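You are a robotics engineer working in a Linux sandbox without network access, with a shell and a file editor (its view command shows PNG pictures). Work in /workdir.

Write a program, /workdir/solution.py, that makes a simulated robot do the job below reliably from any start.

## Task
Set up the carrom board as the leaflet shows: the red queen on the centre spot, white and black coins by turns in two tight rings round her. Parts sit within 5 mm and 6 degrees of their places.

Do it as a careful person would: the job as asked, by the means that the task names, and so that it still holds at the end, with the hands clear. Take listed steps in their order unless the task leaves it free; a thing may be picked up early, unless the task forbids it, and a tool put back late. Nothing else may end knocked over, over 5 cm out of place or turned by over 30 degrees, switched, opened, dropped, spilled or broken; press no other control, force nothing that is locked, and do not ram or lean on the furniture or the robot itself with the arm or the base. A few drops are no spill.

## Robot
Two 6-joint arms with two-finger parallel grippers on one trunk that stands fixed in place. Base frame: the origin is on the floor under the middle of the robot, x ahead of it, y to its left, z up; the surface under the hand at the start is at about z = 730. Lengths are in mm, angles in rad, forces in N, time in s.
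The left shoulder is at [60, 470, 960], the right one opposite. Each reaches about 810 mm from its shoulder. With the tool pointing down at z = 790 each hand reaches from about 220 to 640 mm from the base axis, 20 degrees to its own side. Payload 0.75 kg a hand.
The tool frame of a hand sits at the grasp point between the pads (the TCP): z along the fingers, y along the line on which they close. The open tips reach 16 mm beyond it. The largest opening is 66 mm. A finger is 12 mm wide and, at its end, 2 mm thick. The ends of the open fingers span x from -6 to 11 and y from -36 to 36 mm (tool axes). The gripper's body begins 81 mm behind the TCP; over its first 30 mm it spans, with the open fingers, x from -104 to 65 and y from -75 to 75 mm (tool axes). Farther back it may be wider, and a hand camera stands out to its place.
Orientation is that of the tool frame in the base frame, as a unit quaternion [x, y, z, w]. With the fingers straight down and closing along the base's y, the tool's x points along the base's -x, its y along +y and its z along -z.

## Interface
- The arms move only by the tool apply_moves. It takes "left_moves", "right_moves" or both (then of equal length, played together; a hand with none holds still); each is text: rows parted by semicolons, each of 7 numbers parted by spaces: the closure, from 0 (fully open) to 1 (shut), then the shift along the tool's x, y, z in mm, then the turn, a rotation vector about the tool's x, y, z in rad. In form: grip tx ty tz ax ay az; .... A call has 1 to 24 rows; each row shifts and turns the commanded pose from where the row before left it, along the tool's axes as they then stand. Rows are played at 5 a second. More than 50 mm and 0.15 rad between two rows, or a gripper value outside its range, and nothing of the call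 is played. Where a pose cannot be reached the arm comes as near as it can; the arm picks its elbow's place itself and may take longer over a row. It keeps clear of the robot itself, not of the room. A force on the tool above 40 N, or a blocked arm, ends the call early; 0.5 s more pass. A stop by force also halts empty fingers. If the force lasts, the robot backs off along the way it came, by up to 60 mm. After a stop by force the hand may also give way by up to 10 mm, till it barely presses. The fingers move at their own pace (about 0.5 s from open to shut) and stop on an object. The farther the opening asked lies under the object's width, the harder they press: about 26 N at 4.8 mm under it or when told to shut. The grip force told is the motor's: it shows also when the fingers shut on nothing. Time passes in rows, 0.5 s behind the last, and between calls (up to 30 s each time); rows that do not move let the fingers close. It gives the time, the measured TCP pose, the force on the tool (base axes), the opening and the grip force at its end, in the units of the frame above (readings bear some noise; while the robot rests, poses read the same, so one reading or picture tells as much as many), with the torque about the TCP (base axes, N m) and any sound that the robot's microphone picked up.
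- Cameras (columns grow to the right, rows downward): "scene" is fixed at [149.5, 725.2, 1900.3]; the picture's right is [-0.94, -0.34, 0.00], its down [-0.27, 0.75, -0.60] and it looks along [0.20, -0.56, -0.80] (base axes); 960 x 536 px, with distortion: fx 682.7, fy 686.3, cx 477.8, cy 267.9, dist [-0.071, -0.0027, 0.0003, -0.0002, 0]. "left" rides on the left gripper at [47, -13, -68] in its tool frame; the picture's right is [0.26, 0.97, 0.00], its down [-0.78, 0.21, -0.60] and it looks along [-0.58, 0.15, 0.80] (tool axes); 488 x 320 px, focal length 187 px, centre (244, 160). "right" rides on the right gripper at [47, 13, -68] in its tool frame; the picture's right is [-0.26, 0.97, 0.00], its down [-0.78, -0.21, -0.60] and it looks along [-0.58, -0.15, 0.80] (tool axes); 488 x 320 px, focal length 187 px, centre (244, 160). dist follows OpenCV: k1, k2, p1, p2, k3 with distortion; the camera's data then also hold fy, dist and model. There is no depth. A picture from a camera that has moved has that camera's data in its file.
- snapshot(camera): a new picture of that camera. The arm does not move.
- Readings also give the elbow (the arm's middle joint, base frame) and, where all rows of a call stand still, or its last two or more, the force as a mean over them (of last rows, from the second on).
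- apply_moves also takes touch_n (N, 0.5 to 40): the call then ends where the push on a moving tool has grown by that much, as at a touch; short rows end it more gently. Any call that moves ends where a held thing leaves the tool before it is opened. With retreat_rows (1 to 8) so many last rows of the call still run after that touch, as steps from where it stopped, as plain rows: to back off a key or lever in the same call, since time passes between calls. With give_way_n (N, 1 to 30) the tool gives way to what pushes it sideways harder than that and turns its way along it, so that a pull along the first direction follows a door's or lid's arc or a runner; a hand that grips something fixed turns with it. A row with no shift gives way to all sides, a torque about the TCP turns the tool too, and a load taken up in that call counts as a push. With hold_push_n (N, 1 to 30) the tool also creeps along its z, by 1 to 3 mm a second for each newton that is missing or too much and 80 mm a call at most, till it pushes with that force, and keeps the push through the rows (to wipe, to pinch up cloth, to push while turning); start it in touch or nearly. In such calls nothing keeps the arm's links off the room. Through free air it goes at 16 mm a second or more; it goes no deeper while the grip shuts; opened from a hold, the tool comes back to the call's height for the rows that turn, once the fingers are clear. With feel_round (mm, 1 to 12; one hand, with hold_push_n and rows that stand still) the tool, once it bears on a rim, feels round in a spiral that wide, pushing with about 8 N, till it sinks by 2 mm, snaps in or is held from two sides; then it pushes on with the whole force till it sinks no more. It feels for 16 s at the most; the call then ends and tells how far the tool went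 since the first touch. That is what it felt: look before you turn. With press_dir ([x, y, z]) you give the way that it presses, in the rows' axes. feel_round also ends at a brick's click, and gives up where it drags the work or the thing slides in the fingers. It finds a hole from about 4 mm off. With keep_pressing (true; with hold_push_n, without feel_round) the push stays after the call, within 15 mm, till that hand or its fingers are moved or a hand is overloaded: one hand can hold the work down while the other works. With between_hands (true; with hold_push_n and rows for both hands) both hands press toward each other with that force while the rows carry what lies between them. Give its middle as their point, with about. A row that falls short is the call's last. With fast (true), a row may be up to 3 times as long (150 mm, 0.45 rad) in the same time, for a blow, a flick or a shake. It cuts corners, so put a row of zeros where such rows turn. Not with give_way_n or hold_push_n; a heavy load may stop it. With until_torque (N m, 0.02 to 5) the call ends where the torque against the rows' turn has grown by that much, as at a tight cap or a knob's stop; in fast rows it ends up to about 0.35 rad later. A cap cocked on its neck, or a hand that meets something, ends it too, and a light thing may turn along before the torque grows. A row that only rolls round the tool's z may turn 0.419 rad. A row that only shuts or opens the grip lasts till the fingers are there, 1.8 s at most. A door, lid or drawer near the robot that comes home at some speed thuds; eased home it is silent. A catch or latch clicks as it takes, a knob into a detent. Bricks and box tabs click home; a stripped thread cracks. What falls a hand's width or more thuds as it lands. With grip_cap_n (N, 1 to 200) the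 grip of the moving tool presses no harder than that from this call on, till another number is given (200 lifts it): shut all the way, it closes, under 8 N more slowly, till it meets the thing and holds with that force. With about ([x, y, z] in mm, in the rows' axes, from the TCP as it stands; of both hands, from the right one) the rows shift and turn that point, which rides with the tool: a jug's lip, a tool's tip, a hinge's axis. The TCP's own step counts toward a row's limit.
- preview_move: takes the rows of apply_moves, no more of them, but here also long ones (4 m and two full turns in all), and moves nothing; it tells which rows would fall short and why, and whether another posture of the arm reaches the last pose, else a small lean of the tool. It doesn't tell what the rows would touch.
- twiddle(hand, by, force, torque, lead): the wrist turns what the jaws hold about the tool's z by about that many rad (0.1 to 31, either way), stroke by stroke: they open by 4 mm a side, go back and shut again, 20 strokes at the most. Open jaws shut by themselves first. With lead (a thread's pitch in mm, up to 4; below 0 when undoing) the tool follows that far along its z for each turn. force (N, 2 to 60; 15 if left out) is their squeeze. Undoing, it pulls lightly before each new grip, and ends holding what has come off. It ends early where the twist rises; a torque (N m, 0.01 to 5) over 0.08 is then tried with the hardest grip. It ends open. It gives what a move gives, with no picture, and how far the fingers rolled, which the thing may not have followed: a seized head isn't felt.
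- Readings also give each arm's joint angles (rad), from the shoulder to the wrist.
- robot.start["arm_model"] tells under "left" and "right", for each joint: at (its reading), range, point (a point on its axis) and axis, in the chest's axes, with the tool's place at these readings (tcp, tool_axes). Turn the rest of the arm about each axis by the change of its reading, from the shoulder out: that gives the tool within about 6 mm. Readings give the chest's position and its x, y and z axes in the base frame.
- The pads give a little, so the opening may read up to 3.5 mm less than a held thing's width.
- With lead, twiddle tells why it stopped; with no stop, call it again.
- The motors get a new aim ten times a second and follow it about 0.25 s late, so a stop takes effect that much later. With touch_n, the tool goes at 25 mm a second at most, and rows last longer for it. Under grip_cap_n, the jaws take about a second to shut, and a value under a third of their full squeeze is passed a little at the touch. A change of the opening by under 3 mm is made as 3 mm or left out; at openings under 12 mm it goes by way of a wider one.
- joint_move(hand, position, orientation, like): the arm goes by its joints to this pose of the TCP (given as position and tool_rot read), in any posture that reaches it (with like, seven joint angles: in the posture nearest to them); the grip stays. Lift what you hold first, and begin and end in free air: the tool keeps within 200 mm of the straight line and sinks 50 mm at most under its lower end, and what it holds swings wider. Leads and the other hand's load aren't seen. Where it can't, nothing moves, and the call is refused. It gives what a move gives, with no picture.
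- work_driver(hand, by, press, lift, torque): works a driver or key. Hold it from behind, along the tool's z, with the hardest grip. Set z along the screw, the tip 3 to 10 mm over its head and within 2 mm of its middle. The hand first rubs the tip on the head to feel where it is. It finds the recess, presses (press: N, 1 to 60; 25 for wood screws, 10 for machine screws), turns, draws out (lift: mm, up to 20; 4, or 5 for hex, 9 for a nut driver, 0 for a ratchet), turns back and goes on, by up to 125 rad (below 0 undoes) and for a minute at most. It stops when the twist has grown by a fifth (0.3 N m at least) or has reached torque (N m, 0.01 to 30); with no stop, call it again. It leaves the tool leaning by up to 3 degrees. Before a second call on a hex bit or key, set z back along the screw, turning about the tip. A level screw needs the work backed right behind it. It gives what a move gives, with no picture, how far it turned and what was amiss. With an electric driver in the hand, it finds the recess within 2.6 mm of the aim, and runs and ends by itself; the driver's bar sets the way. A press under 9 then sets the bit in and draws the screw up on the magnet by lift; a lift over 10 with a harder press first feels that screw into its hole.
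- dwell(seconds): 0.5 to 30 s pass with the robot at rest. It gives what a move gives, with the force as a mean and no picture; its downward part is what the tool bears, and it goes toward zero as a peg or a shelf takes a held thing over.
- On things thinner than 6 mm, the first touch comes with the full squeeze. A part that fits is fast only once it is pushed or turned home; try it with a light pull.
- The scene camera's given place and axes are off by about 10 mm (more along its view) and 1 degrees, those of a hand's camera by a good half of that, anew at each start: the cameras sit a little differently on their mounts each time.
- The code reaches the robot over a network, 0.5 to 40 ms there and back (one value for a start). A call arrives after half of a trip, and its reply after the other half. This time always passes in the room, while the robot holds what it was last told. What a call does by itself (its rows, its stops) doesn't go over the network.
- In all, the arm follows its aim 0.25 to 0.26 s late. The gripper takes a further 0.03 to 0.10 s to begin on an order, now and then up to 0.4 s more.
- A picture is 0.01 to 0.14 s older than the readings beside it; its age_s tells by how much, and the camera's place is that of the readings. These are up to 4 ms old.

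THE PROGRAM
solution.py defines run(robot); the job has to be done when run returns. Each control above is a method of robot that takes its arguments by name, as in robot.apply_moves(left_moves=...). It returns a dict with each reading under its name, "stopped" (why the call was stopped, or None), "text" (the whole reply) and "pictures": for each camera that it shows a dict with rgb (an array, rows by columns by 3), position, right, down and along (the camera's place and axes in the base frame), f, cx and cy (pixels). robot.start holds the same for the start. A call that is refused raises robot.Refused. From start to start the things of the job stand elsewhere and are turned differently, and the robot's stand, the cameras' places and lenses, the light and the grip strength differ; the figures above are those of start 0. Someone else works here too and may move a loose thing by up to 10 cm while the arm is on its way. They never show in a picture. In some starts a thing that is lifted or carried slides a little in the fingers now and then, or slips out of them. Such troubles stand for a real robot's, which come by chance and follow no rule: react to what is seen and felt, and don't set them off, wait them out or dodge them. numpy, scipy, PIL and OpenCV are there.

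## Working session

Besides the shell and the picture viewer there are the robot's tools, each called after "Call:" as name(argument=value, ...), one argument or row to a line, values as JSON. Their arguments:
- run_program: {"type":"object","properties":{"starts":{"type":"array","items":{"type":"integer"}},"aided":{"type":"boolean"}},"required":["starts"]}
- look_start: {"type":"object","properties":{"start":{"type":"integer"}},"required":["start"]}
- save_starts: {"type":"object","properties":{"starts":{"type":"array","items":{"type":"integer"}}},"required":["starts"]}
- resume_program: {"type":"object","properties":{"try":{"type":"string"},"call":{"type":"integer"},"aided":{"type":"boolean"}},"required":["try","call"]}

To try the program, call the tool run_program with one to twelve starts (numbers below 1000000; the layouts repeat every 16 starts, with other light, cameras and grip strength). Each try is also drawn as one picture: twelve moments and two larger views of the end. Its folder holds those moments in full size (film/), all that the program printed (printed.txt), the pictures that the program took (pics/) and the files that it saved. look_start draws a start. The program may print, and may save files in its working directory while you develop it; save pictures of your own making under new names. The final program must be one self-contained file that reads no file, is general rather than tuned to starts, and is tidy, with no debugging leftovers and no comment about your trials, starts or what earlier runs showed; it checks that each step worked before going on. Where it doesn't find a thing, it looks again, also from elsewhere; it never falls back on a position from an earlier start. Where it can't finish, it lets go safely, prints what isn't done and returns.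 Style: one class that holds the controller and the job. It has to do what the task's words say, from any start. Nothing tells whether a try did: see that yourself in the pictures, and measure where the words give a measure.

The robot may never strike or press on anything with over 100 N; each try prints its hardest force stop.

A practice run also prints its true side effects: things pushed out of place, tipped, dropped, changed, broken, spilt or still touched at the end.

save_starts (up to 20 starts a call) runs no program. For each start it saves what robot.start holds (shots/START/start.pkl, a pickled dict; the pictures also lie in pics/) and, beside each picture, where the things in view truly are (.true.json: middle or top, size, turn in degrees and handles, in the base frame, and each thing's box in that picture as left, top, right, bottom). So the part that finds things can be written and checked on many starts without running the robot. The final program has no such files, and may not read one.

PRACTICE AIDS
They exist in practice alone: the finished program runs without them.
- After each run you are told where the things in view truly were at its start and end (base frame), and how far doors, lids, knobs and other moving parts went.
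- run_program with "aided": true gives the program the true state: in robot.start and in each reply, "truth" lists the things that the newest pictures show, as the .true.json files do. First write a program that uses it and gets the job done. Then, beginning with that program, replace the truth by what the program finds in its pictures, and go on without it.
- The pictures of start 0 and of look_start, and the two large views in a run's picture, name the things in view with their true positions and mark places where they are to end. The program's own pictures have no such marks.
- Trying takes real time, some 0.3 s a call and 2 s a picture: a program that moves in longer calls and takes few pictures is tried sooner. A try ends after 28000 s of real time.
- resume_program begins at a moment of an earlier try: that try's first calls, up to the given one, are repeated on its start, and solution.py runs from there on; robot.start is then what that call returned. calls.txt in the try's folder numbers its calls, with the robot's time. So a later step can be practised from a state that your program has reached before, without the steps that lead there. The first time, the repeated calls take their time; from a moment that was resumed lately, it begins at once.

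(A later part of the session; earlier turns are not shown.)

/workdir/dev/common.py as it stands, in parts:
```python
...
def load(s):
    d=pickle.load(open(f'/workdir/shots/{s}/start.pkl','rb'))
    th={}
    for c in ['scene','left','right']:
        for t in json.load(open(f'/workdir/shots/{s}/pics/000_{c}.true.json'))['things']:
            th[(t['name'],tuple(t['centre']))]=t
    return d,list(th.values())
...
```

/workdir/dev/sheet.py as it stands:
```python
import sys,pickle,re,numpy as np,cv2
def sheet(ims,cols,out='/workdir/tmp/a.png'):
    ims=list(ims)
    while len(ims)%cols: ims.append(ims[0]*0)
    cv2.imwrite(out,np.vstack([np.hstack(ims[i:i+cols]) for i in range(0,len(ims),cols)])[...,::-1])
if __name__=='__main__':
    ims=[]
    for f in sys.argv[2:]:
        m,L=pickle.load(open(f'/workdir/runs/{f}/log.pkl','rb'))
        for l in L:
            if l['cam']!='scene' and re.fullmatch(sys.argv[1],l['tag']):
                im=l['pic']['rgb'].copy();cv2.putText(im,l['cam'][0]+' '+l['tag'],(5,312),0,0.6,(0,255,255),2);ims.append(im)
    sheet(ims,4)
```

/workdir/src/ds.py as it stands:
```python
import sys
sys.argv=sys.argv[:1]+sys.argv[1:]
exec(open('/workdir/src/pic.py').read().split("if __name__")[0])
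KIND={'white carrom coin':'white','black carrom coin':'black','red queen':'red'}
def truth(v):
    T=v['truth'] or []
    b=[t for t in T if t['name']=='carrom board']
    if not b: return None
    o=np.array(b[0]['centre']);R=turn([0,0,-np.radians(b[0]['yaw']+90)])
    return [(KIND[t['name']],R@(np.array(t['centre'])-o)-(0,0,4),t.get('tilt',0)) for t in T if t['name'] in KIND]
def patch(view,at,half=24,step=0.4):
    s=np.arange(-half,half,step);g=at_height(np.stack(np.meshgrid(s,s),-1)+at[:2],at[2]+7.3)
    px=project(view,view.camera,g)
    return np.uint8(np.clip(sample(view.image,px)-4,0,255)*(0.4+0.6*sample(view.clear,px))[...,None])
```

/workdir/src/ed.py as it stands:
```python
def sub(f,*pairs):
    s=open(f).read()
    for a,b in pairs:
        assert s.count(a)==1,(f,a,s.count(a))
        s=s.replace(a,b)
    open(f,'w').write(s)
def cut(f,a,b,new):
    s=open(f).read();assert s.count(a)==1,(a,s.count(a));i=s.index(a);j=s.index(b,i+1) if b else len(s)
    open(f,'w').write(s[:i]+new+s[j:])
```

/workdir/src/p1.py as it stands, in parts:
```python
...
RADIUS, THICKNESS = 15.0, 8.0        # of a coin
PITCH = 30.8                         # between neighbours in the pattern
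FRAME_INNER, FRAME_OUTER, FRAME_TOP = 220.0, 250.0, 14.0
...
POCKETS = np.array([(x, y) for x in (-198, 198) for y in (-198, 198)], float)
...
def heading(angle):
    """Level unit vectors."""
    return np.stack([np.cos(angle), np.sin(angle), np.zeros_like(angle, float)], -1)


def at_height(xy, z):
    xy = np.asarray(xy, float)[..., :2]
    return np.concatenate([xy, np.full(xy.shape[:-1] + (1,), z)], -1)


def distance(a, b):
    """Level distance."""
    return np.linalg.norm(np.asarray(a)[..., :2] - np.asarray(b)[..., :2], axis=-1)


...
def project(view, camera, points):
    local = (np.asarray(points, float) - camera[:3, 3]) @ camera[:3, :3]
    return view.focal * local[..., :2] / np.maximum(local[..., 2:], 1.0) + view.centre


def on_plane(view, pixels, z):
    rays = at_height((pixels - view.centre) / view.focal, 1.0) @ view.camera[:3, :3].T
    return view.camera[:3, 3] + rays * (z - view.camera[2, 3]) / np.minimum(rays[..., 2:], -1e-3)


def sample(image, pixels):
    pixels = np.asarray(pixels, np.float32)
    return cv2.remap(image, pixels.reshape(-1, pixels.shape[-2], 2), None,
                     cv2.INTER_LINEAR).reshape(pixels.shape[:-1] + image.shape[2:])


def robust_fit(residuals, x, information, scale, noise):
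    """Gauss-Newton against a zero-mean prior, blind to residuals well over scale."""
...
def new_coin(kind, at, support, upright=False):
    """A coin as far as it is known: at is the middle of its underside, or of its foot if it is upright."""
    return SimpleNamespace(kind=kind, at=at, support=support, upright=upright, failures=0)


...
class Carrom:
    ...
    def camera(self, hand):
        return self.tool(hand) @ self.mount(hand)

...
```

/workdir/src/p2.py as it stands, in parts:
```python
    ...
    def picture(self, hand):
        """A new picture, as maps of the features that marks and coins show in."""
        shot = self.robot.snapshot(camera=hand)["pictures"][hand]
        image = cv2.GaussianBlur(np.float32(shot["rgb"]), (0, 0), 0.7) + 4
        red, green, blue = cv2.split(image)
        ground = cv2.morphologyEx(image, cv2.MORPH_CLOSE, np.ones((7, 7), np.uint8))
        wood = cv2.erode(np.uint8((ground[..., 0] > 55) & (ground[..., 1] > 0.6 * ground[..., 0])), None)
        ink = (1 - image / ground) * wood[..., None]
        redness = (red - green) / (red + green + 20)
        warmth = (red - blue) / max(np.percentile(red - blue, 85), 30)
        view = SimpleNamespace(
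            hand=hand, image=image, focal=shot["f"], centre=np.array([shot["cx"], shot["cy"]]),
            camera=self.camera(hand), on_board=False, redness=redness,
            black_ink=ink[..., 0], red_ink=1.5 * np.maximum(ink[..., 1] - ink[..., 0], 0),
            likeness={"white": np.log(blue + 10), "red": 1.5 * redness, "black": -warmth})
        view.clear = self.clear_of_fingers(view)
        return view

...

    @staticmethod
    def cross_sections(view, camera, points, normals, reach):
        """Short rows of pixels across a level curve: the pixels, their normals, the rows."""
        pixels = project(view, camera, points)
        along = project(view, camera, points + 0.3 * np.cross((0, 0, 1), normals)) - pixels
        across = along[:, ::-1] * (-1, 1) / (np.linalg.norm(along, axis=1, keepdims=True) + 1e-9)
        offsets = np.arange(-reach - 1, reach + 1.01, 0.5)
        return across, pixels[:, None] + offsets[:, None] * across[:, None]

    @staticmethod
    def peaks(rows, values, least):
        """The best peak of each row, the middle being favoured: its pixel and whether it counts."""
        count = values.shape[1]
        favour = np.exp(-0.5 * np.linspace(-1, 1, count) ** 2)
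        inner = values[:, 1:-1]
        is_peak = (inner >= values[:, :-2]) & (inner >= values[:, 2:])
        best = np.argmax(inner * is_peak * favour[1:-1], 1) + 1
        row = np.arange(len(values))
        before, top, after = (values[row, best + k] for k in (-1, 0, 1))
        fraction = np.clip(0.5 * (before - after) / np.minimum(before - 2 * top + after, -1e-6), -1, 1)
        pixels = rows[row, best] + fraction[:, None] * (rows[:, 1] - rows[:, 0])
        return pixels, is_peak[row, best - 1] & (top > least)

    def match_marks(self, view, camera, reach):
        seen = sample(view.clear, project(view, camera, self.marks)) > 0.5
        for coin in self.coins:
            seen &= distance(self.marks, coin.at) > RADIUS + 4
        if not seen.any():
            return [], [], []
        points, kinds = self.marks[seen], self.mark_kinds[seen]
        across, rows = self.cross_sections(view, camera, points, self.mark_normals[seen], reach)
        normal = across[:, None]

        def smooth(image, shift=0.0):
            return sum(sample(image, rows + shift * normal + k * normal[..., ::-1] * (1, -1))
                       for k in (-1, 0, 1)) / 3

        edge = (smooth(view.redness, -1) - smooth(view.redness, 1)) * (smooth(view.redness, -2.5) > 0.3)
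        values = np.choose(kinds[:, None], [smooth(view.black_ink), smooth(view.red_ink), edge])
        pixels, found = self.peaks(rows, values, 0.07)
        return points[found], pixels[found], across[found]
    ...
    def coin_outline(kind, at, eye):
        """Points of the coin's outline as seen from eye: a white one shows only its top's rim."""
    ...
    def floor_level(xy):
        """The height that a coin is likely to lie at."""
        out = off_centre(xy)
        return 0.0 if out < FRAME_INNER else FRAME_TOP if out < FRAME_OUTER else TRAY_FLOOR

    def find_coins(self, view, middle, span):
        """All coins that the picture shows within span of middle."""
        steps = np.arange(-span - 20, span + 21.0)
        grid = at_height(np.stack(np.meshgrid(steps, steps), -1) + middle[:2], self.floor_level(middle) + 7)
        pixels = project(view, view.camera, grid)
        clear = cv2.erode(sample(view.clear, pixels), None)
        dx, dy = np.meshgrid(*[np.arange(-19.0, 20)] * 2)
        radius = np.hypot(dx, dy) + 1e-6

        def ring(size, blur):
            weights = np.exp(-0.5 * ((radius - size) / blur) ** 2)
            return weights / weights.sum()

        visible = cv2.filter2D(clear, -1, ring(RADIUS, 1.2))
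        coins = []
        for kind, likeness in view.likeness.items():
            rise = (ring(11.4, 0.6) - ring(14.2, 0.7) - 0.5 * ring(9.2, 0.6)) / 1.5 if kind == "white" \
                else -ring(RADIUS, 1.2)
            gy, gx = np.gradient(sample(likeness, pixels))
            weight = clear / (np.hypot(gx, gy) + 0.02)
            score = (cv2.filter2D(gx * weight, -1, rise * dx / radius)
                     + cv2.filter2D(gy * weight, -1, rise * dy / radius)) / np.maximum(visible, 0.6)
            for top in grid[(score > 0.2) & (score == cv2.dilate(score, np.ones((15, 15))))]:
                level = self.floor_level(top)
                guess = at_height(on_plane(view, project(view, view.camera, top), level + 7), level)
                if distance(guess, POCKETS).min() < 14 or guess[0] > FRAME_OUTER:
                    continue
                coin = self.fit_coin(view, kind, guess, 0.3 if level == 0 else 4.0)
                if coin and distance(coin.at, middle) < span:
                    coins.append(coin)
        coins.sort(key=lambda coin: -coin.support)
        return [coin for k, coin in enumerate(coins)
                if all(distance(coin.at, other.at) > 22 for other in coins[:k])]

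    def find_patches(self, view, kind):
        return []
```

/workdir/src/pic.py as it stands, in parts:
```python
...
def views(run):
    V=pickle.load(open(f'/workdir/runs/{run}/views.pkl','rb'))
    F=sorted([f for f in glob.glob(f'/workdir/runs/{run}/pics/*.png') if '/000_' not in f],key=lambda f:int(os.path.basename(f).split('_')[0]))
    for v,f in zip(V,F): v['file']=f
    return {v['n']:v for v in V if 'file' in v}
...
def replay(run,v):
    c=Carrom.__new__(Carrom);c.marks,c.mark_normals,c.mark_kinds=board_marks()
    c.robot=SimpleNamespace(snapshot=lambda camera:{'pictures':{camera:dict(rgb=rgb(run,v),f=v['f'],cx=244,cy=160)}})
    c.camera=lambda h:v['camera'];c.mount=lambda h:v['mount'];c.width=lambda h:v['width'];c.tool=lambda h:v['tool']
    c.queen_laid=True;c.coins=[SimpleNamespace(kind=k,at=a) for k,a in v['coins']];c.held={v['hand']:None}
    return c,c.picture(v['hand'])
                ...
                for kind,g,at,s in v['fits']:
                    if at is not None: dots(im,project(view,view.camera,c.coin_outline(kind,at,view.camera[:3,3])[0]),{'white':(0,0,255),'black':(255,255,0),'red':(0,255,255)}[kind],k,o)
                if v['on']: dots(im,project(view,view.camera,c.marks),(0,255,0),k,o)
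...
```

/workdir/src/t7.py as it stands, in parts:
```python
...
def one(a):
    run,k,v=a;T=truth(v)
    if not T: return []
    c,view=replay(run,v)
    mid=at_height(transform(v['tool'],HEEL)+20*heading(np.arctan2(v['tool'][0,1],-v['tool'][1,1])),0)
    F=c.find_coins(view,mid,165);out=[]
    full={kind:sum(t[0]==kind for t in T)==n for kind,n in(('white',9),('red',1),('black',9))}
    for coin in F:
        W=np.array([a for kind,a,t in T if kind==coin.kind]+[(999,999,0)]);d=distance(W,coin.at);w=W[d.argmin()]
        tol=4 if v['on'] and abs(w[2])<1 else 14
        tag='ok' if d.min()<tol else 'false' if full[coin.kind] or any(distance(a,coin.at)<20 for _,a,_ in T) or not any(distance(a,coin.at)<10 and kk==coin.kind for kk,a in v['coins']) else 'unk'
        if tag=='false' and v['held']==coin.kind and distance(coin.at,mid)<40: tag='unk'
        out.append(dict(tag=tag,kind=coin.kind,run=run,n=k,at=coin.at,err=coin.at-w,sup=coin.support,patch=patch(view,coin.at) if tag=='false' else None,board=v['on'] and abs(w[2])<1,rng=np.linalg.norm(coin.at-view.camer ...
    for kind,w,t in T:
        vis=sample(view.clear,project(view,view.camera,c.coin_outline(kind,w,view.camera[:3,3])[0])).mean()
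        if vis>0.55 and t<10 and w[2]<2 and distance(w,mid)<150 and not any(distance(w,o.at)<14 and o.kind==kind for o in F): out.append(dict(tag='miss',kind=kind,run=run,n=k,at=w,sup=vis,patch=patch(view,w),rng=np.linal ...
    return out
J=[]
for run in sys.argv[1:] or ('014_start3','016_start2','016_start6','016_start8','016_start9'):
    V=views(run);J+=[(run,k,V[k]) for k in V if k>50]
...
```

View /workdir/tmp/a.png

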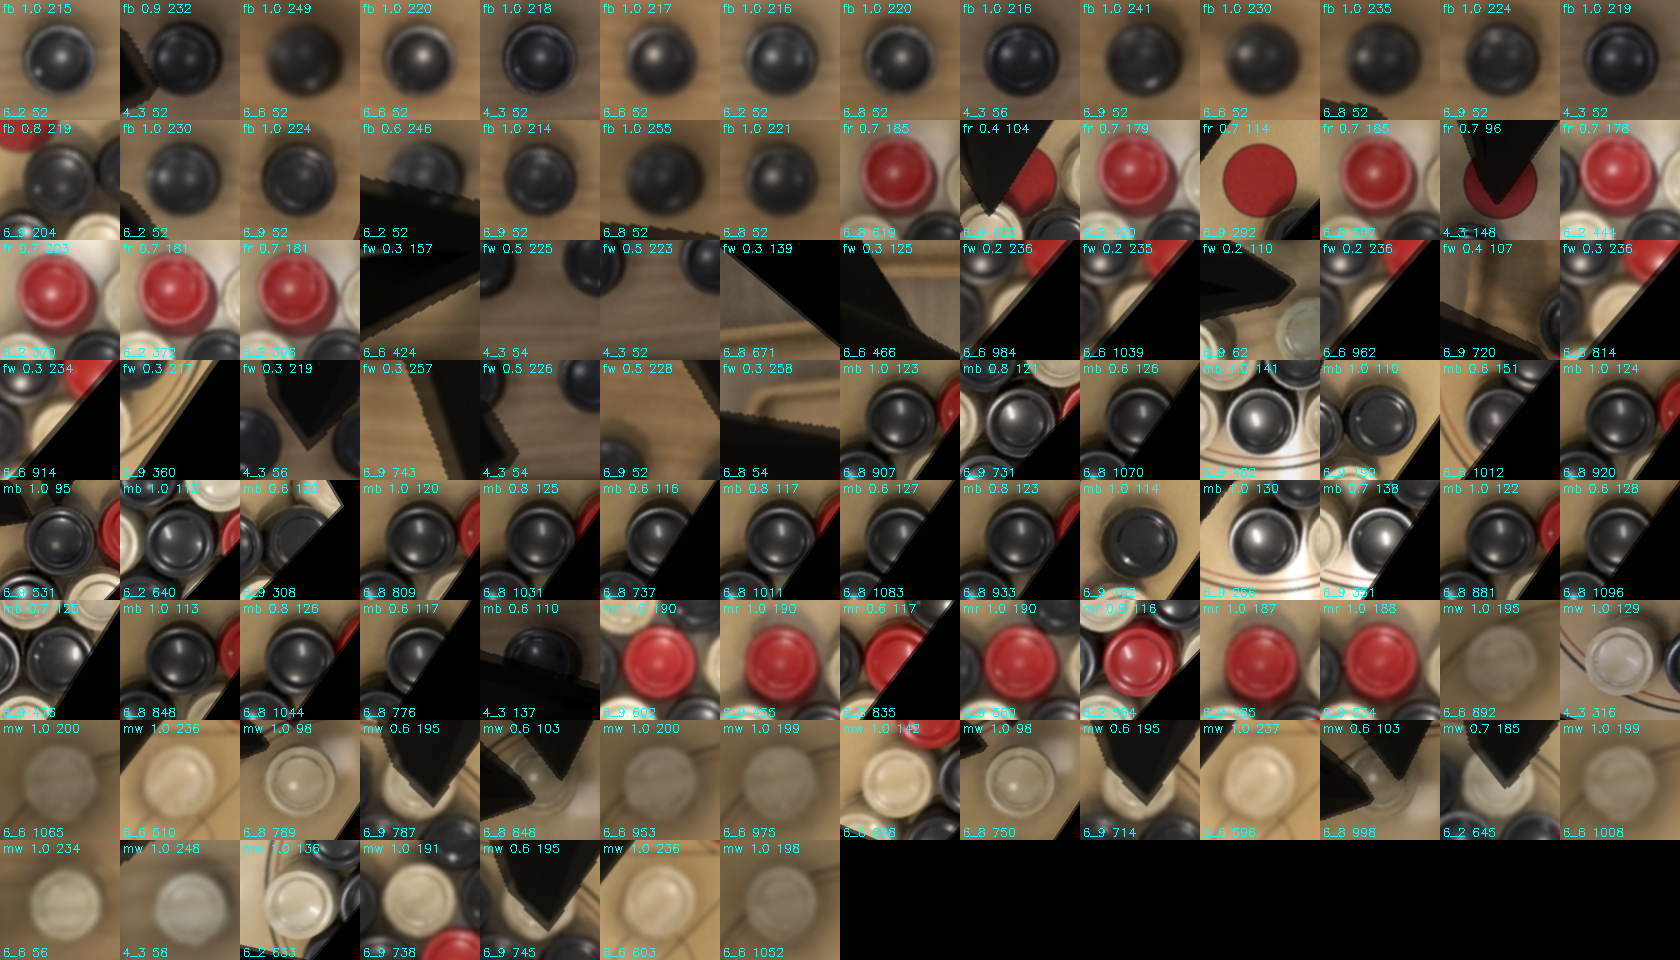

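```bash
cd /workdir/src; cat > t8.py <<'E'
exec(open('ds.py').read())
RAD=np.arange(7,18.6,0.5);print(RAD)
rng=np.random.default_rng(0);ims=[];PR={'red':[],'black':[]}
for run in ('016_start2','016_start6','016_start8','016_start9'):
    V=views(run);ks=[k for k in V if k>50];cnt=0
    for k in rng.permutation(ks)[:170]:
        v=V[k];T=truth(v)
        if not T or not v['on']: continue
        c,view=replay(run,v)
        for kind,a,t in T:
            if kind=='white' or abs(a[2])>1: continue
            px=project(view,view.camera,a+RAD[:,None,None]*heading(np.arange(60)*np.pi/30)+(0,0,7.3))
            if sample(view.clear,px).mean()<0.8: continue
            r=np.linalg.norm(a-view.camera[:3,3]);PR[kind].append((r,np.log(sample(view.image,px)+10)))
            if kind=='red' and cnt<16 and (r<150 or cnt%2): ims.append(patch(view,a,24,0.25));cnt+=1
for kind in PR:
  for lo,hi in((0,140),(140,260)):
    X=[p for r,p in PR[kind] if lo<r<hi]
    for ch in (0,2): print(kind,lo,len(X),'ch',ch,np.round(100*np.mean([np.median(x[...,ch]-x[11,:,ch],1) for x in X],0)).astype(int))
sheet(ims,9)
E
python3 t8.py
```

```text
[ 7.   7.5  8.   8.5  9.   9.5 10.  10.5 11.  11.5 12.  12.5 13.  13.5 14.  14.5 15.  15.5 16.  16.5 17.  17.5 18.  18.5]
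red 0 49 ch 0 [  1   1   0  -3  -7 -10 -10  -8  -6  -4  -1   0  -2  -9 -20 -28 -35 -40 -42 -41 -41 -40 -38 -35]
red 0 49 ch 2 [ -6  -6  -8 -15 -24 -30 -31 -27 -20 -10  -3   0  -2 -11 -22 -26 -23 -18 -12  -8  -6  -3   1   5]
red 140 46 ch 0 [  0  -1  -2  -3  -5  -6  -7  -6  -5  -3  -1   0  -2  -8 -16 -23 -29 -34 -37 -37 -35 -33 -31 -29]
red 140 46 ch 2 [-27 -29 -32 -36 -39 -42 -42 -38 -30 -20  -9   0   3   0  -6  -9 -13 -14 -10  -3   3   8  11  13]
black 0 190 ch 0 [ -8  -9 -11 -18 -28 -37 -41 -36 -27 -14  -4   0  -1  -7 -10  -2  11  19  26  31  35  38  42  45]
black 0 190 ch 2 [ -6  -7  -9 -15 -25 -33 -38 -34 -24 -11  -2   0  -5 -18 -31 -30 -21 -15  -9  -3   1   5   8  11]
black 140 278 ch 0 [-10 -12 -15 -17 -22 -26 -28 -25 -19 -11  -5   0   2   2   5  14  25  36  44  50  54  57  60  62]
black 140 278 ch 2 [ -5  -7  -9 -12 -16 -21 -23 -20 -14  -7  -2   0  -2  -7 -11  -8   0   9  17  22  26  29  32  34]
```

View /workdir/tmp/a.png

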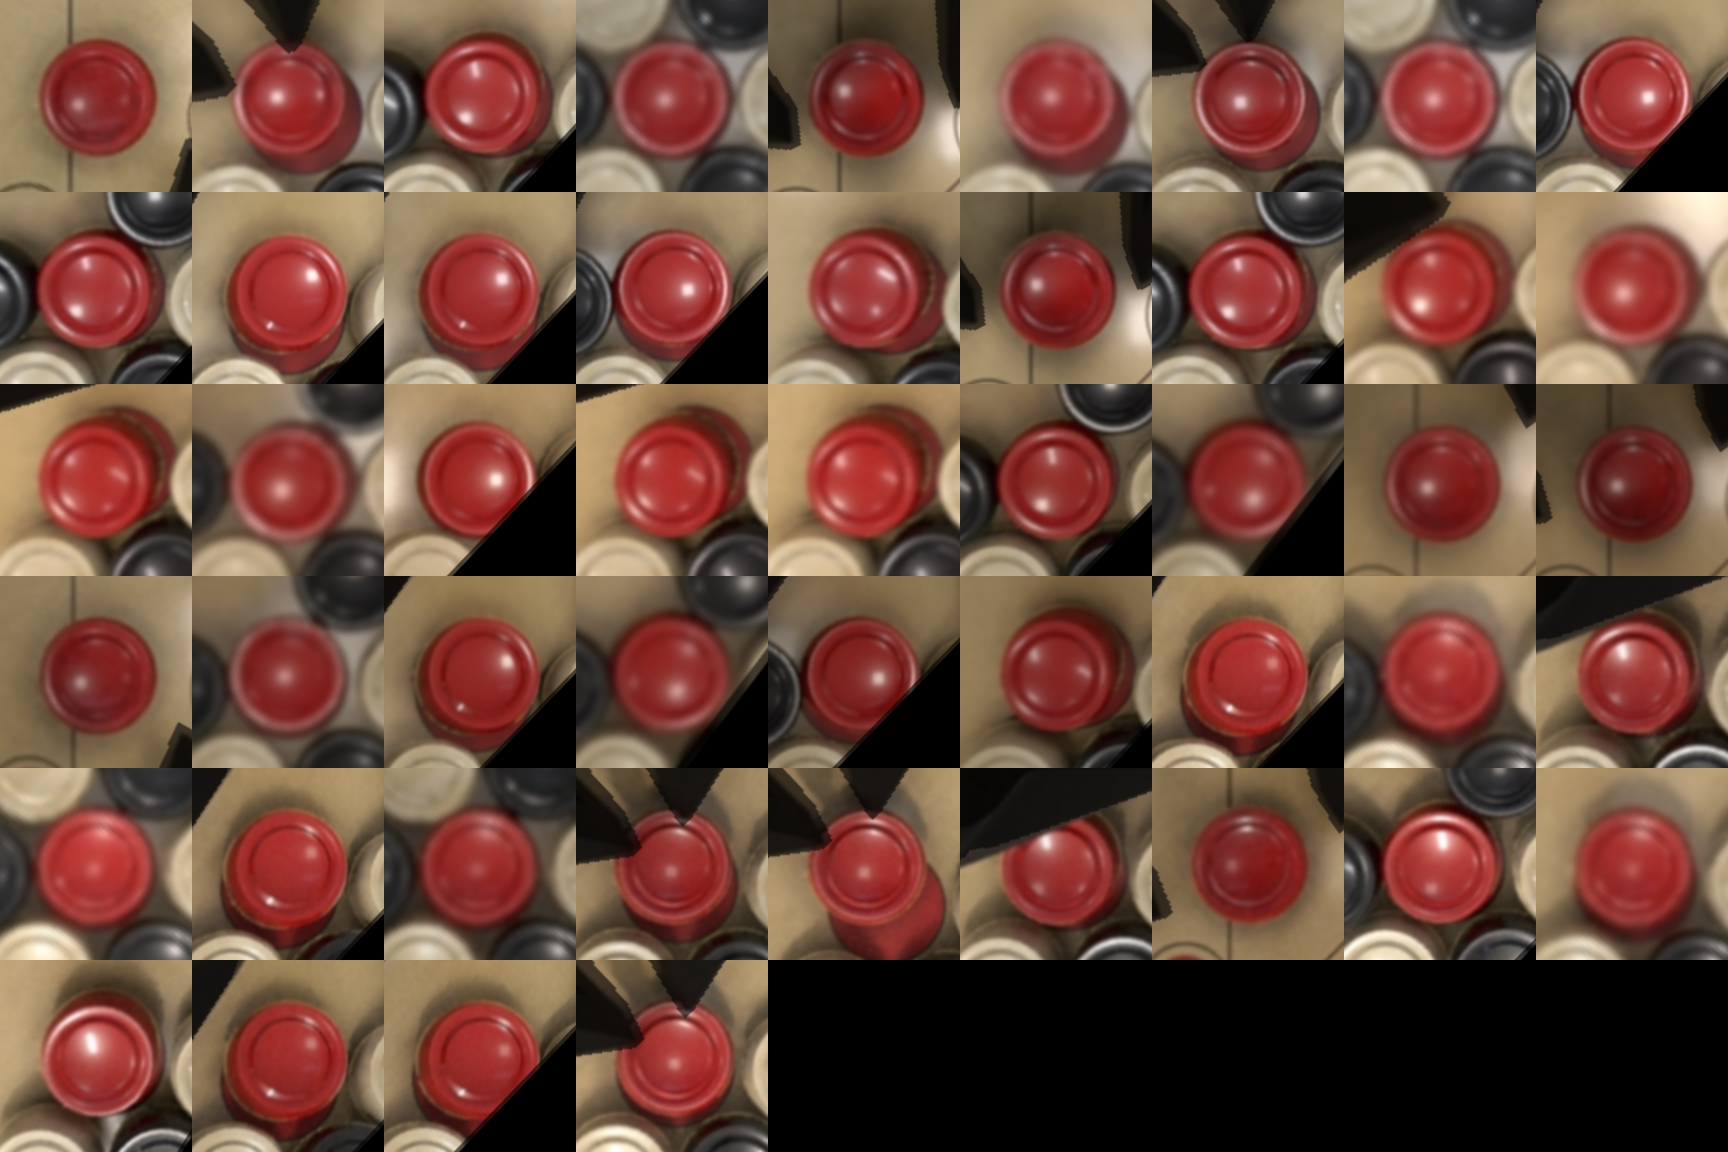

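```bash
cd /workdir/src; cp p2.py old/p2b.py; python3 - <<'E'
from ed import *
sub('p2.py',
('''        warmth = (red - blue) / max(np.percentile(red - blue, 85), 30)
''',''),
('''            likeness={"white": np.log(blue + 10), "red": 1.5 * redness, "black": -warmth})''',
'''            relief=np.log(cv2.GaussianBlur(np.float32(shot["rgb"]) @ np.float32([0.15, 0.35, 0.5]), (0, 0), 0.5) + 14))'''))
cut('p2.py','    @staticmethod\n    def coin_outline','    @staticmethod\n    def floor_level','''    @staticmethod
    def rings(view, at, radii, z=FACE):
        """Pixels of circles round a coin's axis, spoke by spoke."""
        return project(view, view.camera, at + SPOKES[:, None] * np.asarray(radii)[:, None] + (0, 0, z))

    def fit_coin(self, view, guess, slack=3.0):
        """The coin within about slack of guess, by the groove and rim of its face, or None."""
        height_sigma = 0.3 if self.floor_level(guess) == 0 else 3.5
        information, shift = np.diag(np.array([10.0, 10.0, height_sigma]) ** -2), np.zeros(3)
        pixels_per_mm = view.focal / np.linalg.norm(view.camera[:3, 3] - guess)
        for reach in (slack, 1.6, 1.2):
            radii = RIM + np.arange(-reach - 0.3, reach + 0.31, 0.3)
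            rows = [self.rings(view, guess + shift, radii + offset) for offset in (-4.8, -2.4, 0, 2.0)]
            dish, groove, rim, side = (sample(view.relief, row) for row in rows)
            clear = np.minimum(sample(view.clear, rows[1]), sample(view.clear, rows[3])) > 0.5
            ridge = 0.5 * (dish - groove) + (rim - groove) + np.minimum(rim - side, rim - groove + 0.05)
            pixels, found = self.peaks(rows[2], ridge * clear, 0.03)
            visible = clear[:, len(radii) // 2]
            found &= visible
            if found.sum() < 12:
                return None
            outward = (rows[2][:, -1] - rows[2][:, 0])[found]
            outward /= np.linalg.norm(outward, axis=1, keepdims=True)
            points, pixels = guess + RIM * SPOKES[found] + (0, 0, FACE), pixels[found]
            scale = reach / 3 * pixels_per_mm
            shift, _, errors = robust_fit(
                lambda x: ((project(view, view.camera, points + x) - pixels) * outward).sum(1),
                shift, information, scale, 1.5 * scale)
        agree = (np.abs(errors) < 0.55 * pixels_per_mm).sum()
        kind = agree >= max(12, 0.5 * visible.sum()) and self.colour(view, guess + shift)
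        return new_coin(kind, guess + shift, agree / len(SPOKES)) if kind else None

    def colour(self, view, at):
        """The kind of coin that the colours at this place speak for, or None."""
        def colours(radii, z):
            pixels = self.rings(view, at, radii, z)
            return sample(view.image, pixels)[sample(view.clear, pixels) > 0.5]

        inside = colours((5, 7.5, 10, 12), FACE)
        reds, greens, blues = colours((22, 30, 45, 70, 100), 0).T
        wood = (reds > 50) & (reds < 1.7 * greens) & (reds > 1.25 * blues)
        if len(inside) < 30 or wood.sum() < 12:
            return None
        red, green, blue = np.median(inside, 0)
        if red > 1.7 * green and red > 50:
            return "red"
        if red < 0.62 * np.median(reds[wood]) and blue > 0.85 * red:
            return "black"
        if red > 0.45 * np.median(reds[wood]) and blue / red > np.percentile(blues[wood] / reds[wood], 30):
            return "white"
        return None

''')
cut('p2.py','    def find_coins','    def find_patches','''    def find_coins(self, view, middle, span):
        """All coins that the picture shows within span of middle."""
        steps = np.arange(-span - 16, span + 16, 0.8)
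        grid = at_height(np.stack(np.meshgrid(steps, steps), -1) + middle[:2], self.floor_level(middle) + FACE)
        pixels = project(view, view.camera, grid)
        clear = cv2.erode(sample(view.clear, pixels), None)
        dx, dy = np.meshgrid(*[0.8 * np.arange(-20, 21)] * 2)
        radius = np.hypot(dx, dy) + 1e-6
        inner, middle_ring, outer = (weights / weights.sum() for size in (8.9, 11.3, 13.7)
                                     for weights in [np.exp(-0.5 * ((radius - size) / 0.6) ** 2)])
        rise = (middle_ring - 0.5 * inner - 0.7 * outer) / 2.2 / radius
        gy, gx = np.gradient(sample(view.relief, pixels))
        weight = clear / (np.hypot(gx, gy) + 0.012)
        score = (cv2.filter2D(gx * weight, -1, rise * dx) + cv2.filter2D(gy * weight, -1, rise * dy)) \\
            / np.maximum(cv2.filter2D(clear, -1, middle_ring), 0.6)
        coins = []
        for face in grid[(score > LEAST) & (score == cv2.dilate(score, np.ones((19, 19))))]:
            level = self.floor_level(face)
            guess = at_height(on_plane(view, project(view, view.camera, face), level + FACE), level)
            if distance(guess, POCKETS).min() > 14 and guess[0] < FRAME_OUTER and distance(guess, middle) < span:
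                coins.append(self.fit_coin(view, guess, 2.0))
        coins = sorted(filter(None, coins), key=lambda coin: -coin.support)
        return [coin for k, coin in enumerate(coins)
                if all(distance(coin.at, other.at) > 22 for other in coins[:k])]

''')
sub('p1.py',('''PITCH = 30.8 ''','''RIM, FACE = 12.5, 7.3                # radius and height of the ridge round its face
PITCH = 30.8 '''),
('''def at_height(xy, z):''','''SPOKES = heading(np.arange(60) * np.pi / 30)
LEAST = 0.13


def at_height(xy, z):'''))
sub('pic.py',("project(view,view.camera,c.coin_outline(kind,at,view.camera[:3,3])[0])","c.rings(view,at,[14.3])[:,0]"))
sub('t7.py',("project(view,view.camera,c.coin_outline(kind,w,view.camera[:3,3])[0])","c.rings(view,w,[14.3])"),
("or not any(distance(a,coin.at)<10 and kk==coin.kind for kk,a in v['coins'])","or k>58 and not any(distance(a,coin.at)<10 and kk==coin.kind for kk,a in v['coins'])"))
E
time python3 t7.py
```

```text
685 [(('black', 'false'), 45), (('black', 'miss'), 145), (('black', 'ok'), 882), (('black', 'unk'), 682), (('red', 'false'), 27), (('red', 'miss'), 5), (('red', 'ok'), 233), (('white', 'false'), 412), (('white', 'miss'), 7), (('white', 'ok'), 1702)]
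white 1436 [-0.03  0.57 -0.  ] [0.47 0.39 0.07] [0.75 1.26 1.62 1.88]
black 804 [-0.16  0.34 -0.03] [0.44 0.39 0.06] [0.62 1.   1.46 3.23]
red 207 [-0.15  0.77  0.03] [0.35 0.44 0.07] [0.97 1.24 1.52 2.78]
real	0m44.675s
user	1m21.987s
sys	0m3.652s
```

View /workdir/tmp/a.png

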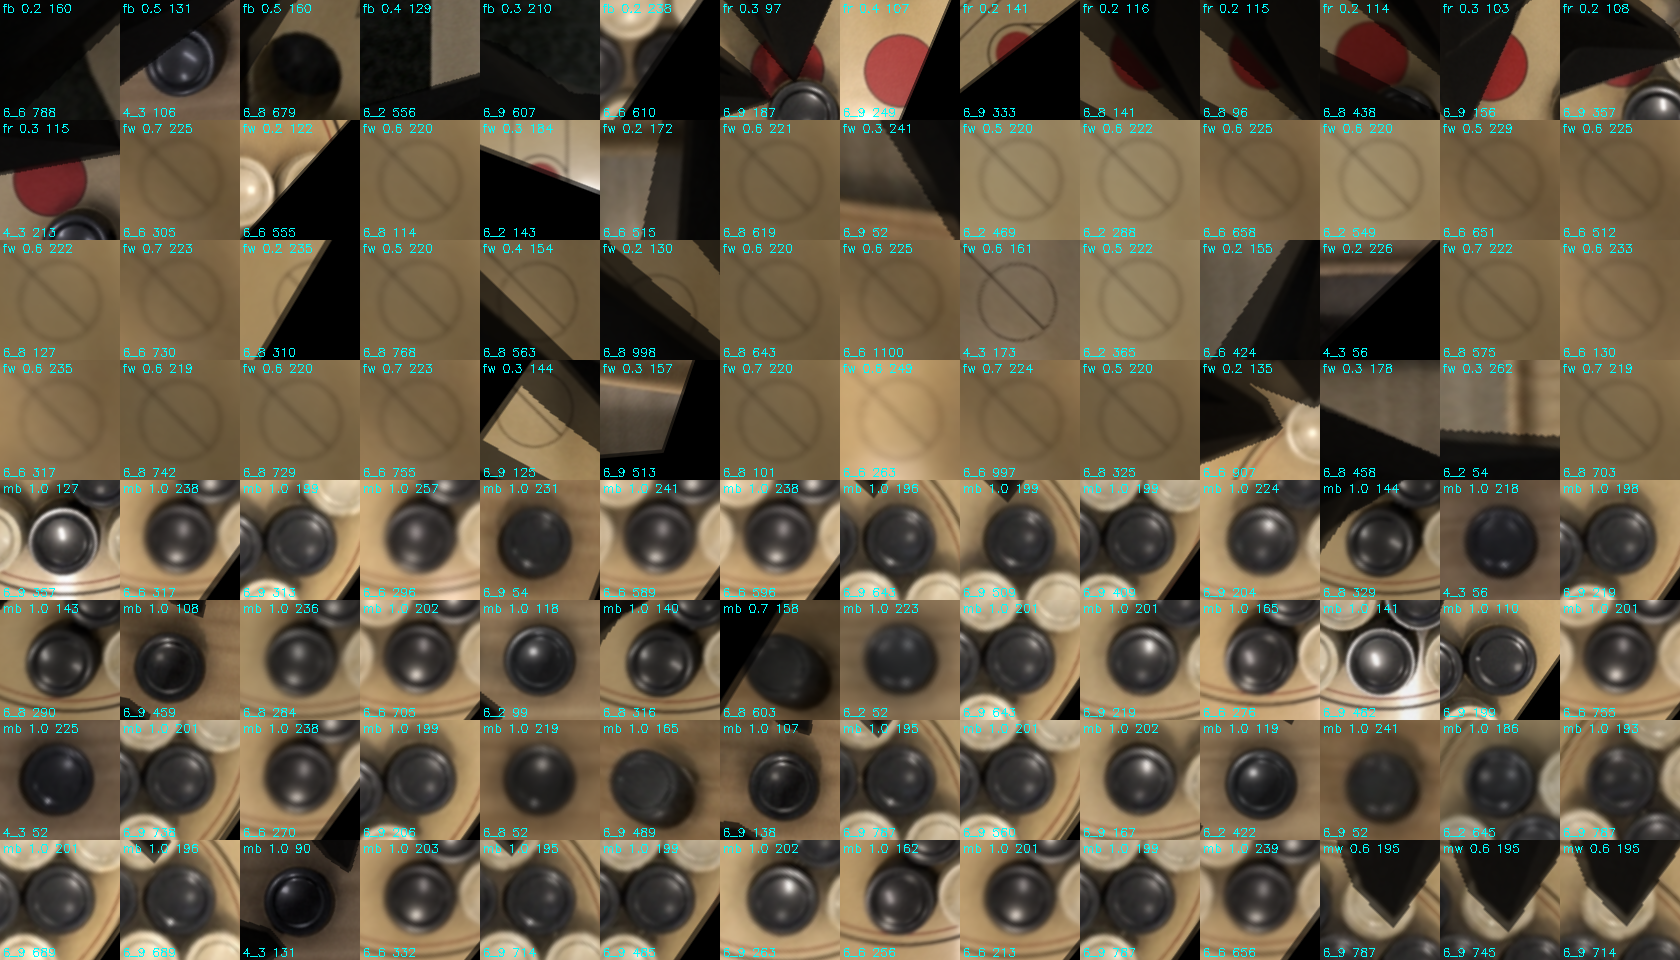

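```bash
cd /workdir/src; python3 - <<'E'
from ed import *
sub('p2.py',
('''        redness = (red - green) / (red + green + 20)
''',''),
('''on_board=False, redness=redness,''','''on_board=False, redness=(red - green) / (red + green + 20),
            warmth=(red - blue) / max(np.percentile(red - blue, 85), 30),'''))
cut('p2.py','    def fit_coin','    def colour','''    def face_points(self, view, at, reach):
        """Match the groove and rim of a coin's face: points, their pixels, which are found, which in view."""
        radii = RIM + np.arange(-reach - 0.3, reach + 0.31, 0.3)
        rows = [self.rings(view, at, radii + offset) for offset in (-4.8, -2.4, 0, 2.0)]
        dish, groove, rim, side = (sample(view.relief, row) for row in rows)
        clear = np.minimum(sample(view.clear, rows[1]), sample(view.clear, rows[3])) > 0.5
        ridge = 0.5 * (dish - groove) + (rim - groove) + np.minimum(rim - side, rim - groove + 0.05)
        grooved = np.minimum(rim - groove, dish - groove + 0.02) > 0.012
        pixels, found = self.peaks(rows[2], ridge * clear, 0.03)
        return at + RIM * SPOKES + (0, 0, FACE), pixels, found & grooved.any(1), clear[:, len(radii) // 2]

    def outline_points(self, view, at, reach):
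        """The same for the outline against the wood, which is all that a black coin shows from afar."""
        eye, rounding = view.camera[:3, 3], 1.5
        edge = at + (14.4 - rounding) * SPOKES
        slant = ((eye - edge) * SPOKES).sum(1, keepdims=True) / (eye[2] - at[2] - THICKNESS / 2)
        points = (edge + rounding * (SPOKES - slant * (0, 0, 1)) / np.hypot(1, slant)
                  + np.where(slant > 0, rounding, THICKNESS - rounding) * (0, 0, 1))
        across, rows = self.cross_sections(view, view.camera, points, SPOKES, reach + 1.5)
        clear = sample(view.clear, rows) > 0.5
        rise = sample(view.warmth, rows + across[:, None]) - sample(view.warmth, rows - across[:, None])
        return points, *self.peaks(rows, rise * clear, 0.06), clear[:, clear.shape[1] // 2]

    def fit_coin(self, view, match, guess, slack):
        """The coin within about slack of guess, or None."""
        height_sigma = 0.3 if self.floor_level(guess) == 0 else 3.5
        information, shift = np.diag(np.array([10.0, 10.0, height_sigma]) ** -2), np.zeros(3)
        pixels_per_mm = view.focal / np.linalg.norm(view.camera[:3, 3] - guess)
        for reach in (slack, 1.6, 1.2):
            points, pixels, found, visible = match(view, guess + shift, reach)
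            found &= visible
            if found.sum() < 12:
                return None
            across = self.cross_sections(view, view.camera, points, SPOKES, 0)[0][found]
            points, pixels, scale = points[found] - shift, pixels[found], reach / 3 * pixels_per_mm
            shift, _, errors = robust_fit(
                lambda x: ((project(view, view.camera, points + x) - pixels) * across).sum(1),
                shift, information, scale, 1.5 * scale)
        agree = (np.abs(errors) < max(0.6, 0.55 * pixels_per_mm)).sum()
        kind = self.colour(view, guess + shift)
        if agree < max(12, 0.55 * visible.sum()) or not kind or match == self.outline_points and kind != "black":
            return None
        return new_coin(kind, guess + shift, agree / len(SPOKES))

''')
cut('p2.py','    def find_coins','    def find_patches','''    def find_coins(self, view, middle, span):
        """All coins that the picture shows within span of middle."""
        steps = np.arange(-span - 16, span + 16, 0.8)
        grid = at_height(np.stack(np.meshgrid(steps, steps), -1) + middle[:2], self.floor_level(middle) + FACE)
        pixels = project(view, view.camera, grid)
        clear = cv2.erode(sample(view.clear, pixels), None)
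        dx, dy = np.meshgrid(*[0.8 * np.arange(-23, 24)] * 2)
        radius = np.hypot(dx, dy) + 1e-6

        def ring(size, blur=0.6):
            weights = np.exp(-0.5 * ((radius - size) / blur) ** 2)
            return weights / weights.sum()

        visible, coins = np.maximum(cv2.filter2D(clear, -1, ring(RIM)), 0.6), []
        for match, image, rise in (
                (self.face_points, view.relief, 0.45 * ring(11.3) - 0.23 * ring(8.9) - 0.32 * ring(13.7)),
                (self.outline_points, view.warmth, 0.55 * ring(RADIUS, 1.2))):
            gy, gx = np.gradient(sample(image, pixels))
            weight = clear / (np.hypot(gx, gy) + 0.012)
            score = (cv2.filter2D(gx * weight, -1, rise * dx / radius)
                     + cv2.filter2D(gy * weight, -1, rise * dy / radius)) / visible
            for face in grid[(score > 0.13) & (score == cv2.dilate(score, np.ones((19, 19))))]:
                level = self.floor_level(face)
                guess = at_height(on_plane(view, project(view, view.camera, face), level + FACE), level)
                if distance(guess, POCKETS).min() > 16 and guess[0] < FRAME_OUTER and distance(guess, middle) < span:
                    coins.append(self.fit_coin(view, match, guess, 2.0))
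        coins = sorted((coin for coin in coins if coin and coin.support > 0.35), key=lambda coin: -coin.support)
        return [coin for k, coin in enumerate(coins)
                if all(distance(coin.at, other.at) > 22 for other in coins[:k])]

''')
sub('p1.py',('LEAST = 0.13\n',''))
sub('p2.py',('''        if red < 0.62 * np.median(reds[wood]) and blue > 0.85 * red:''','''        if red < 0.66 * np.median(reds[wood]) and red - blue < 0.25 * np.median((reds - blues)[wood]) and blue > 0.8 * red:'''))
E
time python3 t7.py
```

```text
685 [(('black', 'false'), 5), (('black', 'miss'), 31), (('black', 'ok'), 965), (('black', 'unk'), 665), (('red', 'miss'), 16), (('red', 'ok'), 195), (('white', 'false'), 1), (('white', 'miss'), 31), (('white', 'ok'), 1527)]
white 1294 [-0.04  0.58 -0.  ] [0.45 0.37 0.08] [0.74 1.23 1.57 1.83]
black 834 [-0.09  0.23 -0.04] [0.44 0.46 0.06] [0.61 0.98 1.43 2.02]
red 169 [-0.14  0.75  0.04] [0.35 0.38 0.07] [0.95 1.21 1.41 1.44]
real	1m7.611s
user	2m6.130s
sys	0m4.635s
```

View /workdir/tmp/a.png

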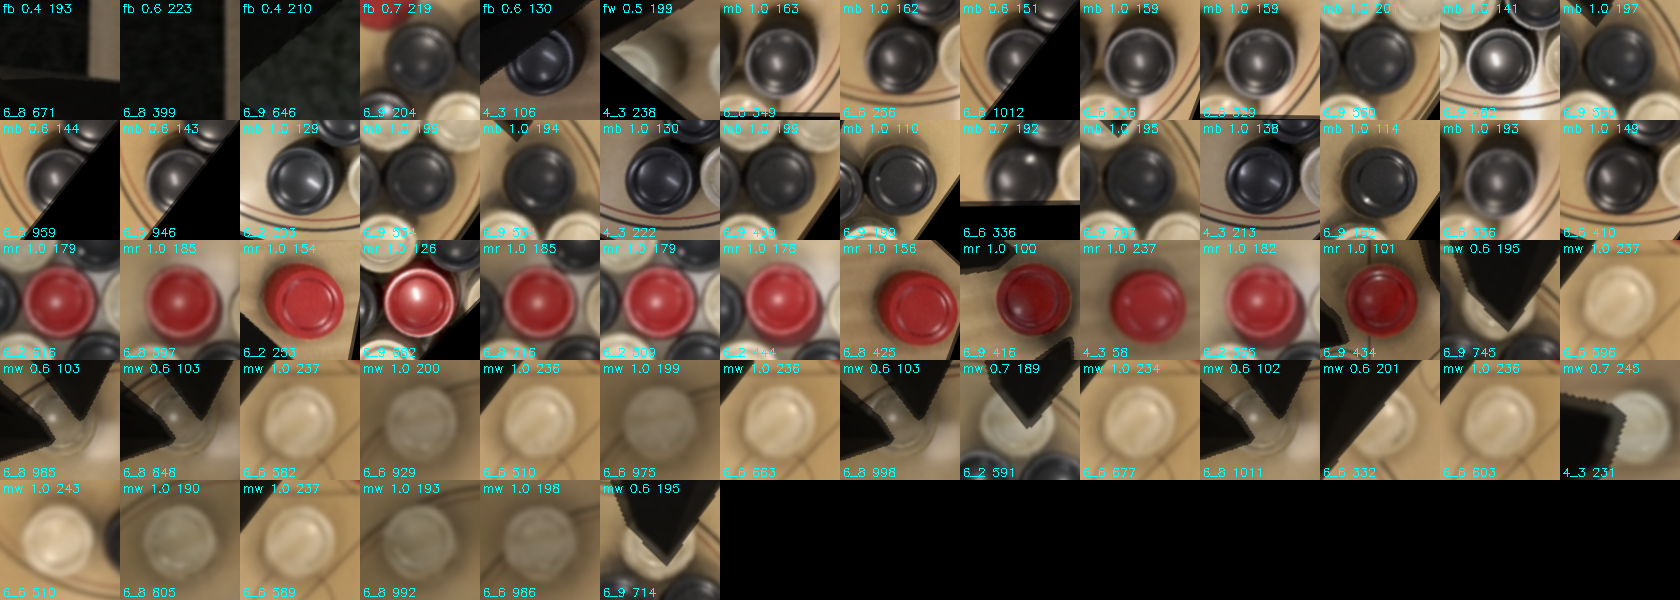

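```bash
cd /workdir/src; echo "pickle.dump(R,open('../tmp/r.pkl','wb'))" >> t7.py; python3 t7.py >/dev/null; cat > t9.py <<'E'
exec(open('ds.py').read())
R=pickle.load(open('../tmp/r.pkl','rb'));VV={}
for r in R:
    if r['tag'] not in('miss','false') or r['tag']=='miss' and r['sup']<0.8: continue
    V=VV.setdefault(r['run'],None) or VV.update({r['run']:views(r['run'])}) or VV[r['run']]
    c,view=replay(r['run'],V[r['n']]);w=r['at'];col=c.colour(view,w);old=c.colour;c.colour=lambda *a:'black'
    f=[c.fit_coin(view,m,w,2.0) for m in (c.face_points,c.outline_points)]
    px=c.rings(view,w,(5,7.5,10,12));ins=np.median(sample(view.image,px).reshape(-1,3),0)
    A=sample(view.image,c.rings(view,w,(22,30,45,70,100),0)).reshape(-1,3);A=A[(A[:,0]>50)&(A[:,0]<1.7*A[:,1])&(A[:,0]>1.25*A[:,2])]
    print(r['tag'],r['kind'],r['run'][-1],r['n'],'rng %d'%r['rng'],'col',col,['%.2f'%x.support if x else None for x in f],ins.round(),np.median(A,0).round(),len(A))
E
python3 t9.py
```

```text
miss red 3 58 rng 237 col red [None, None] [137.  46.  45.] [136. 114.  90.] 223
false black 3 106 rng 130 col black ['0.55', '0.48'] [46. 46. 50.] [114.  93.  76.] 148
miss black 3 213 rng 138 col black [None, None] [47. 46. 50.] [144. 125. 101.] 131
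miss black 3 222 rng 130 col black [None, None] [47. 47. 52.] [143. 124. 101.] 120
false white 3 238 rng 199 col white ['0.47', None] [98. 88. 70.] [130. 111.  86.] 118
miss black 2 203 rng 129 col black [None, None] [69. 69. 72.] [191. 168. 130.] 132
miss red 2 253 rng 154 col red [None, None] [177.  59.  58.] [183. 154. 117.] 149
miss red 2 365 rng 182 col red ['0.63', None] [158.  57.  57.] [173. 152. 117.] 213
miss red 2 372 rng 181 col red ['0.57', None] [172.  62.  62.] [187. 167. 127.] 217
miss red 2 444 rng 178 col red ['0.55', None] [173.  63.  62.] [174. 155. 118.] 179
miss red 2 509 rng 179 col red ['0.58', None] [169.  63.  63.] [165. 145. 111.] 143
miss red 2 616 rng 179 col red ['0.63', None] [147.  55.  55.] [142. 126.  96.] 131
miss black 6 256 rng 162 col black [None, None] [54. 51. 50.] [183. 151. 106.] 184
miss black 6 289 rng 165 col black [None, None] [61. 57. 55.] [201. 168. 118.] 182
miss black 6 323 rng 165 col black [None, None] [63. 59. 57.] [207. 172. 120.] 159
miss black 6 329 rng 159 col black [None, None] [69. 65. 63.] [198. 166. 119.] 154
miss black 6 336 rng 159 col black [None, None] [64. 61. 60.] [193. 161. 115.] 170
miss black 6 349 rng 163 col black [None, None] [66. 63. 61.] [195. 163. 118.] 151
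miss black 6 356 rng 193 col black [None, None] [66. 63. 62.] [195. 164. 119.] 184
miss black 6 410 rng 149 col black [None, None] [51. 48. 47.] [183. 152. 106.] 155
miss white 6 510 rng 236 col white [None, None] [195. 172. 137.] [179. 147. 101.] 223
miss white 6 510 rng 243 col white ['0.62', None] [210. 187. 153.] [191. 157. 108.] 241
miss white 6 582 rng 237 col white [None, None] [192. 170. 136.] [178. 147. 102.] 224
miss white 6 589 rng 237 col white [None, None] [195. 172. 137.] [181. 149. 101.] 225
miss white 6 596 rng 237 col white [None, None] [205. 181. 145.] [190. 156. 107.] 226
miss white 6 603 rng 236 col white [None, None] [193. 171. 137.] [180. 148. 102.] 225
miss white 6 663 rng 236 col white [None, None] [200. 177. 142.] [185. 153. 106.] 227
miss white 6 677 rng 234 col white [None, None] [198. 175. 140.] [183. 152. 105.] 227
miss black 6 774 rng 141 col black [None, '0.55'] [56. 53. 51.] [185. 152. 105.] 145
miss white 6 929 rng 200 col white [None, None] [139. 125. 101.] [137. 114.  82.] 259
miss white 6 975 rng 199 col white [None, None] [133. 119.  96.] [133. 110.  80.] 255
miss white 6 986 rng 198 col white [None, None] [132. 119.  97.] [131. 109.  78.] 257
miss white 6 1008 rng 199 col white [None, None] [146. 131. 107.] [142. 119.  86.] 257
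miss white 6 1052 rng 198 col white [None, None] [132. 119.  97.] [132. 109.  78.] 255
false black 8 399 rng 223 col black [None, None] [17. 18. 16.] [100.  88.  71.] 66
miss red 8 425 rng 156 col red [None, None] [141.  45.  43.] [156. 128.  93.] 157
miss red 8 597 rng 185 col red ['0.67', None] [145.  50.  47.] [161. 137. 100.] 251
false black 8 671 rng 193 col black [None, None] [19. 19. 17.] [116. 101.  80.] 90
miss red 8 716 rng 185 col red ['0.67', None] [150.  51.  48.] [143. 121.  92.] 199
miss white 8 805 rng 190 col white [None, None] [145. 131. 104.] [133. 113.  81.] 254
miss white 8 818 rng 190 col white [None, None] [131. 119.  95.] [124. 105.  75.] 254
miss red 8 890 rng 185 col red ['0.62', None] [142.  48.  45.] [138. 117.  89.] 196
miss red 8 942 rng 184 col red ['0.60', None] [158.  55.  52.] [157. 133.  99.] 195
miss white 8 992 rng 193 col white [None, None] [133. 120.  96.] [126. 107.  76.] 261
miss red 8 1066 rng 184 col red ['0.62', None] [132.  45.  42.] [131. 111.  82.] 196
miss black 9 162 rng 114 col black [None, None] [50. 48. 47.] [170. 145. 105.] 175
miss black 9 193 rng 111 col black [None, None] [51. 50. 50.] [174. 148. 105.] 157
miss black 9 199 rng 110 col black [None, None] [55. 54. 53.] [184. 157. 112.] 156
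false black 9 204 rng 219 col black ['0.72', '0.57'] [57. 55. 54.] [191. 163. 116.] 231
miss black 9 256 rng 130 col black [None, None] [78. 75. 73.] [210. 182. 137.] 151
miss black 9 357 rng 127 col black [None, None] [68. 65. 63.] [189. 163. 127.] 173
miss black 9 409 rng 199 col black [None, None] [52. 51. 49.] [180. 156. 115.] 190
miss red 9 416 rng 100 col red [None, None] [107.  35.  36.] [140. 122.  93.] 220
miss red 9 434 rng 101 col red [None, None] [110.  34.  33.] [134. 112.  81.] 213
miss black 9 476 rng 144 col black [None, None] [76. 73. 71.] [175. 157. 124.] 117
miss black 9 482 rng 141 col black [None, None] [74. 70. 68.] [183. 162. 129.] 127
miss black 9 534 rng 194 col black [None, None] [51. 50. 49.] [182. 156. 112.] 232
miss black 9 534 rng 199 col black [None, '0.55'] [56. 55. 54.] [187. 160. 118.] 195
miss black 9 560 rng 197 col black [None, None] [51. 50. 50.] [179. 153. 110.] 215
miss black 9 560 rng 201 col black [None, None] [57. 55. 54.] [187. 162. 119.] 193
miss black 9 643 rng 196 col black [None, None] [54. 52. 52.] [186. 159. 113.] 214
false black 9 646 rng 210 col black ['0.42', None] [36. 38. 34.] [158. 143. 117.] 28
miss red 9 682 rng 126 col red [None, None] [174.  66.  63.] [166. 146. 111.] 119
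miss black 9 738 rng 197 col black [None, None] [50. 48. 48.] [172. 148. 109.] 201
miss black 9 787 rng 195 col black ['0.62', '0.57'] [49. 48. 48.] [173. 150. 108.] 199
```

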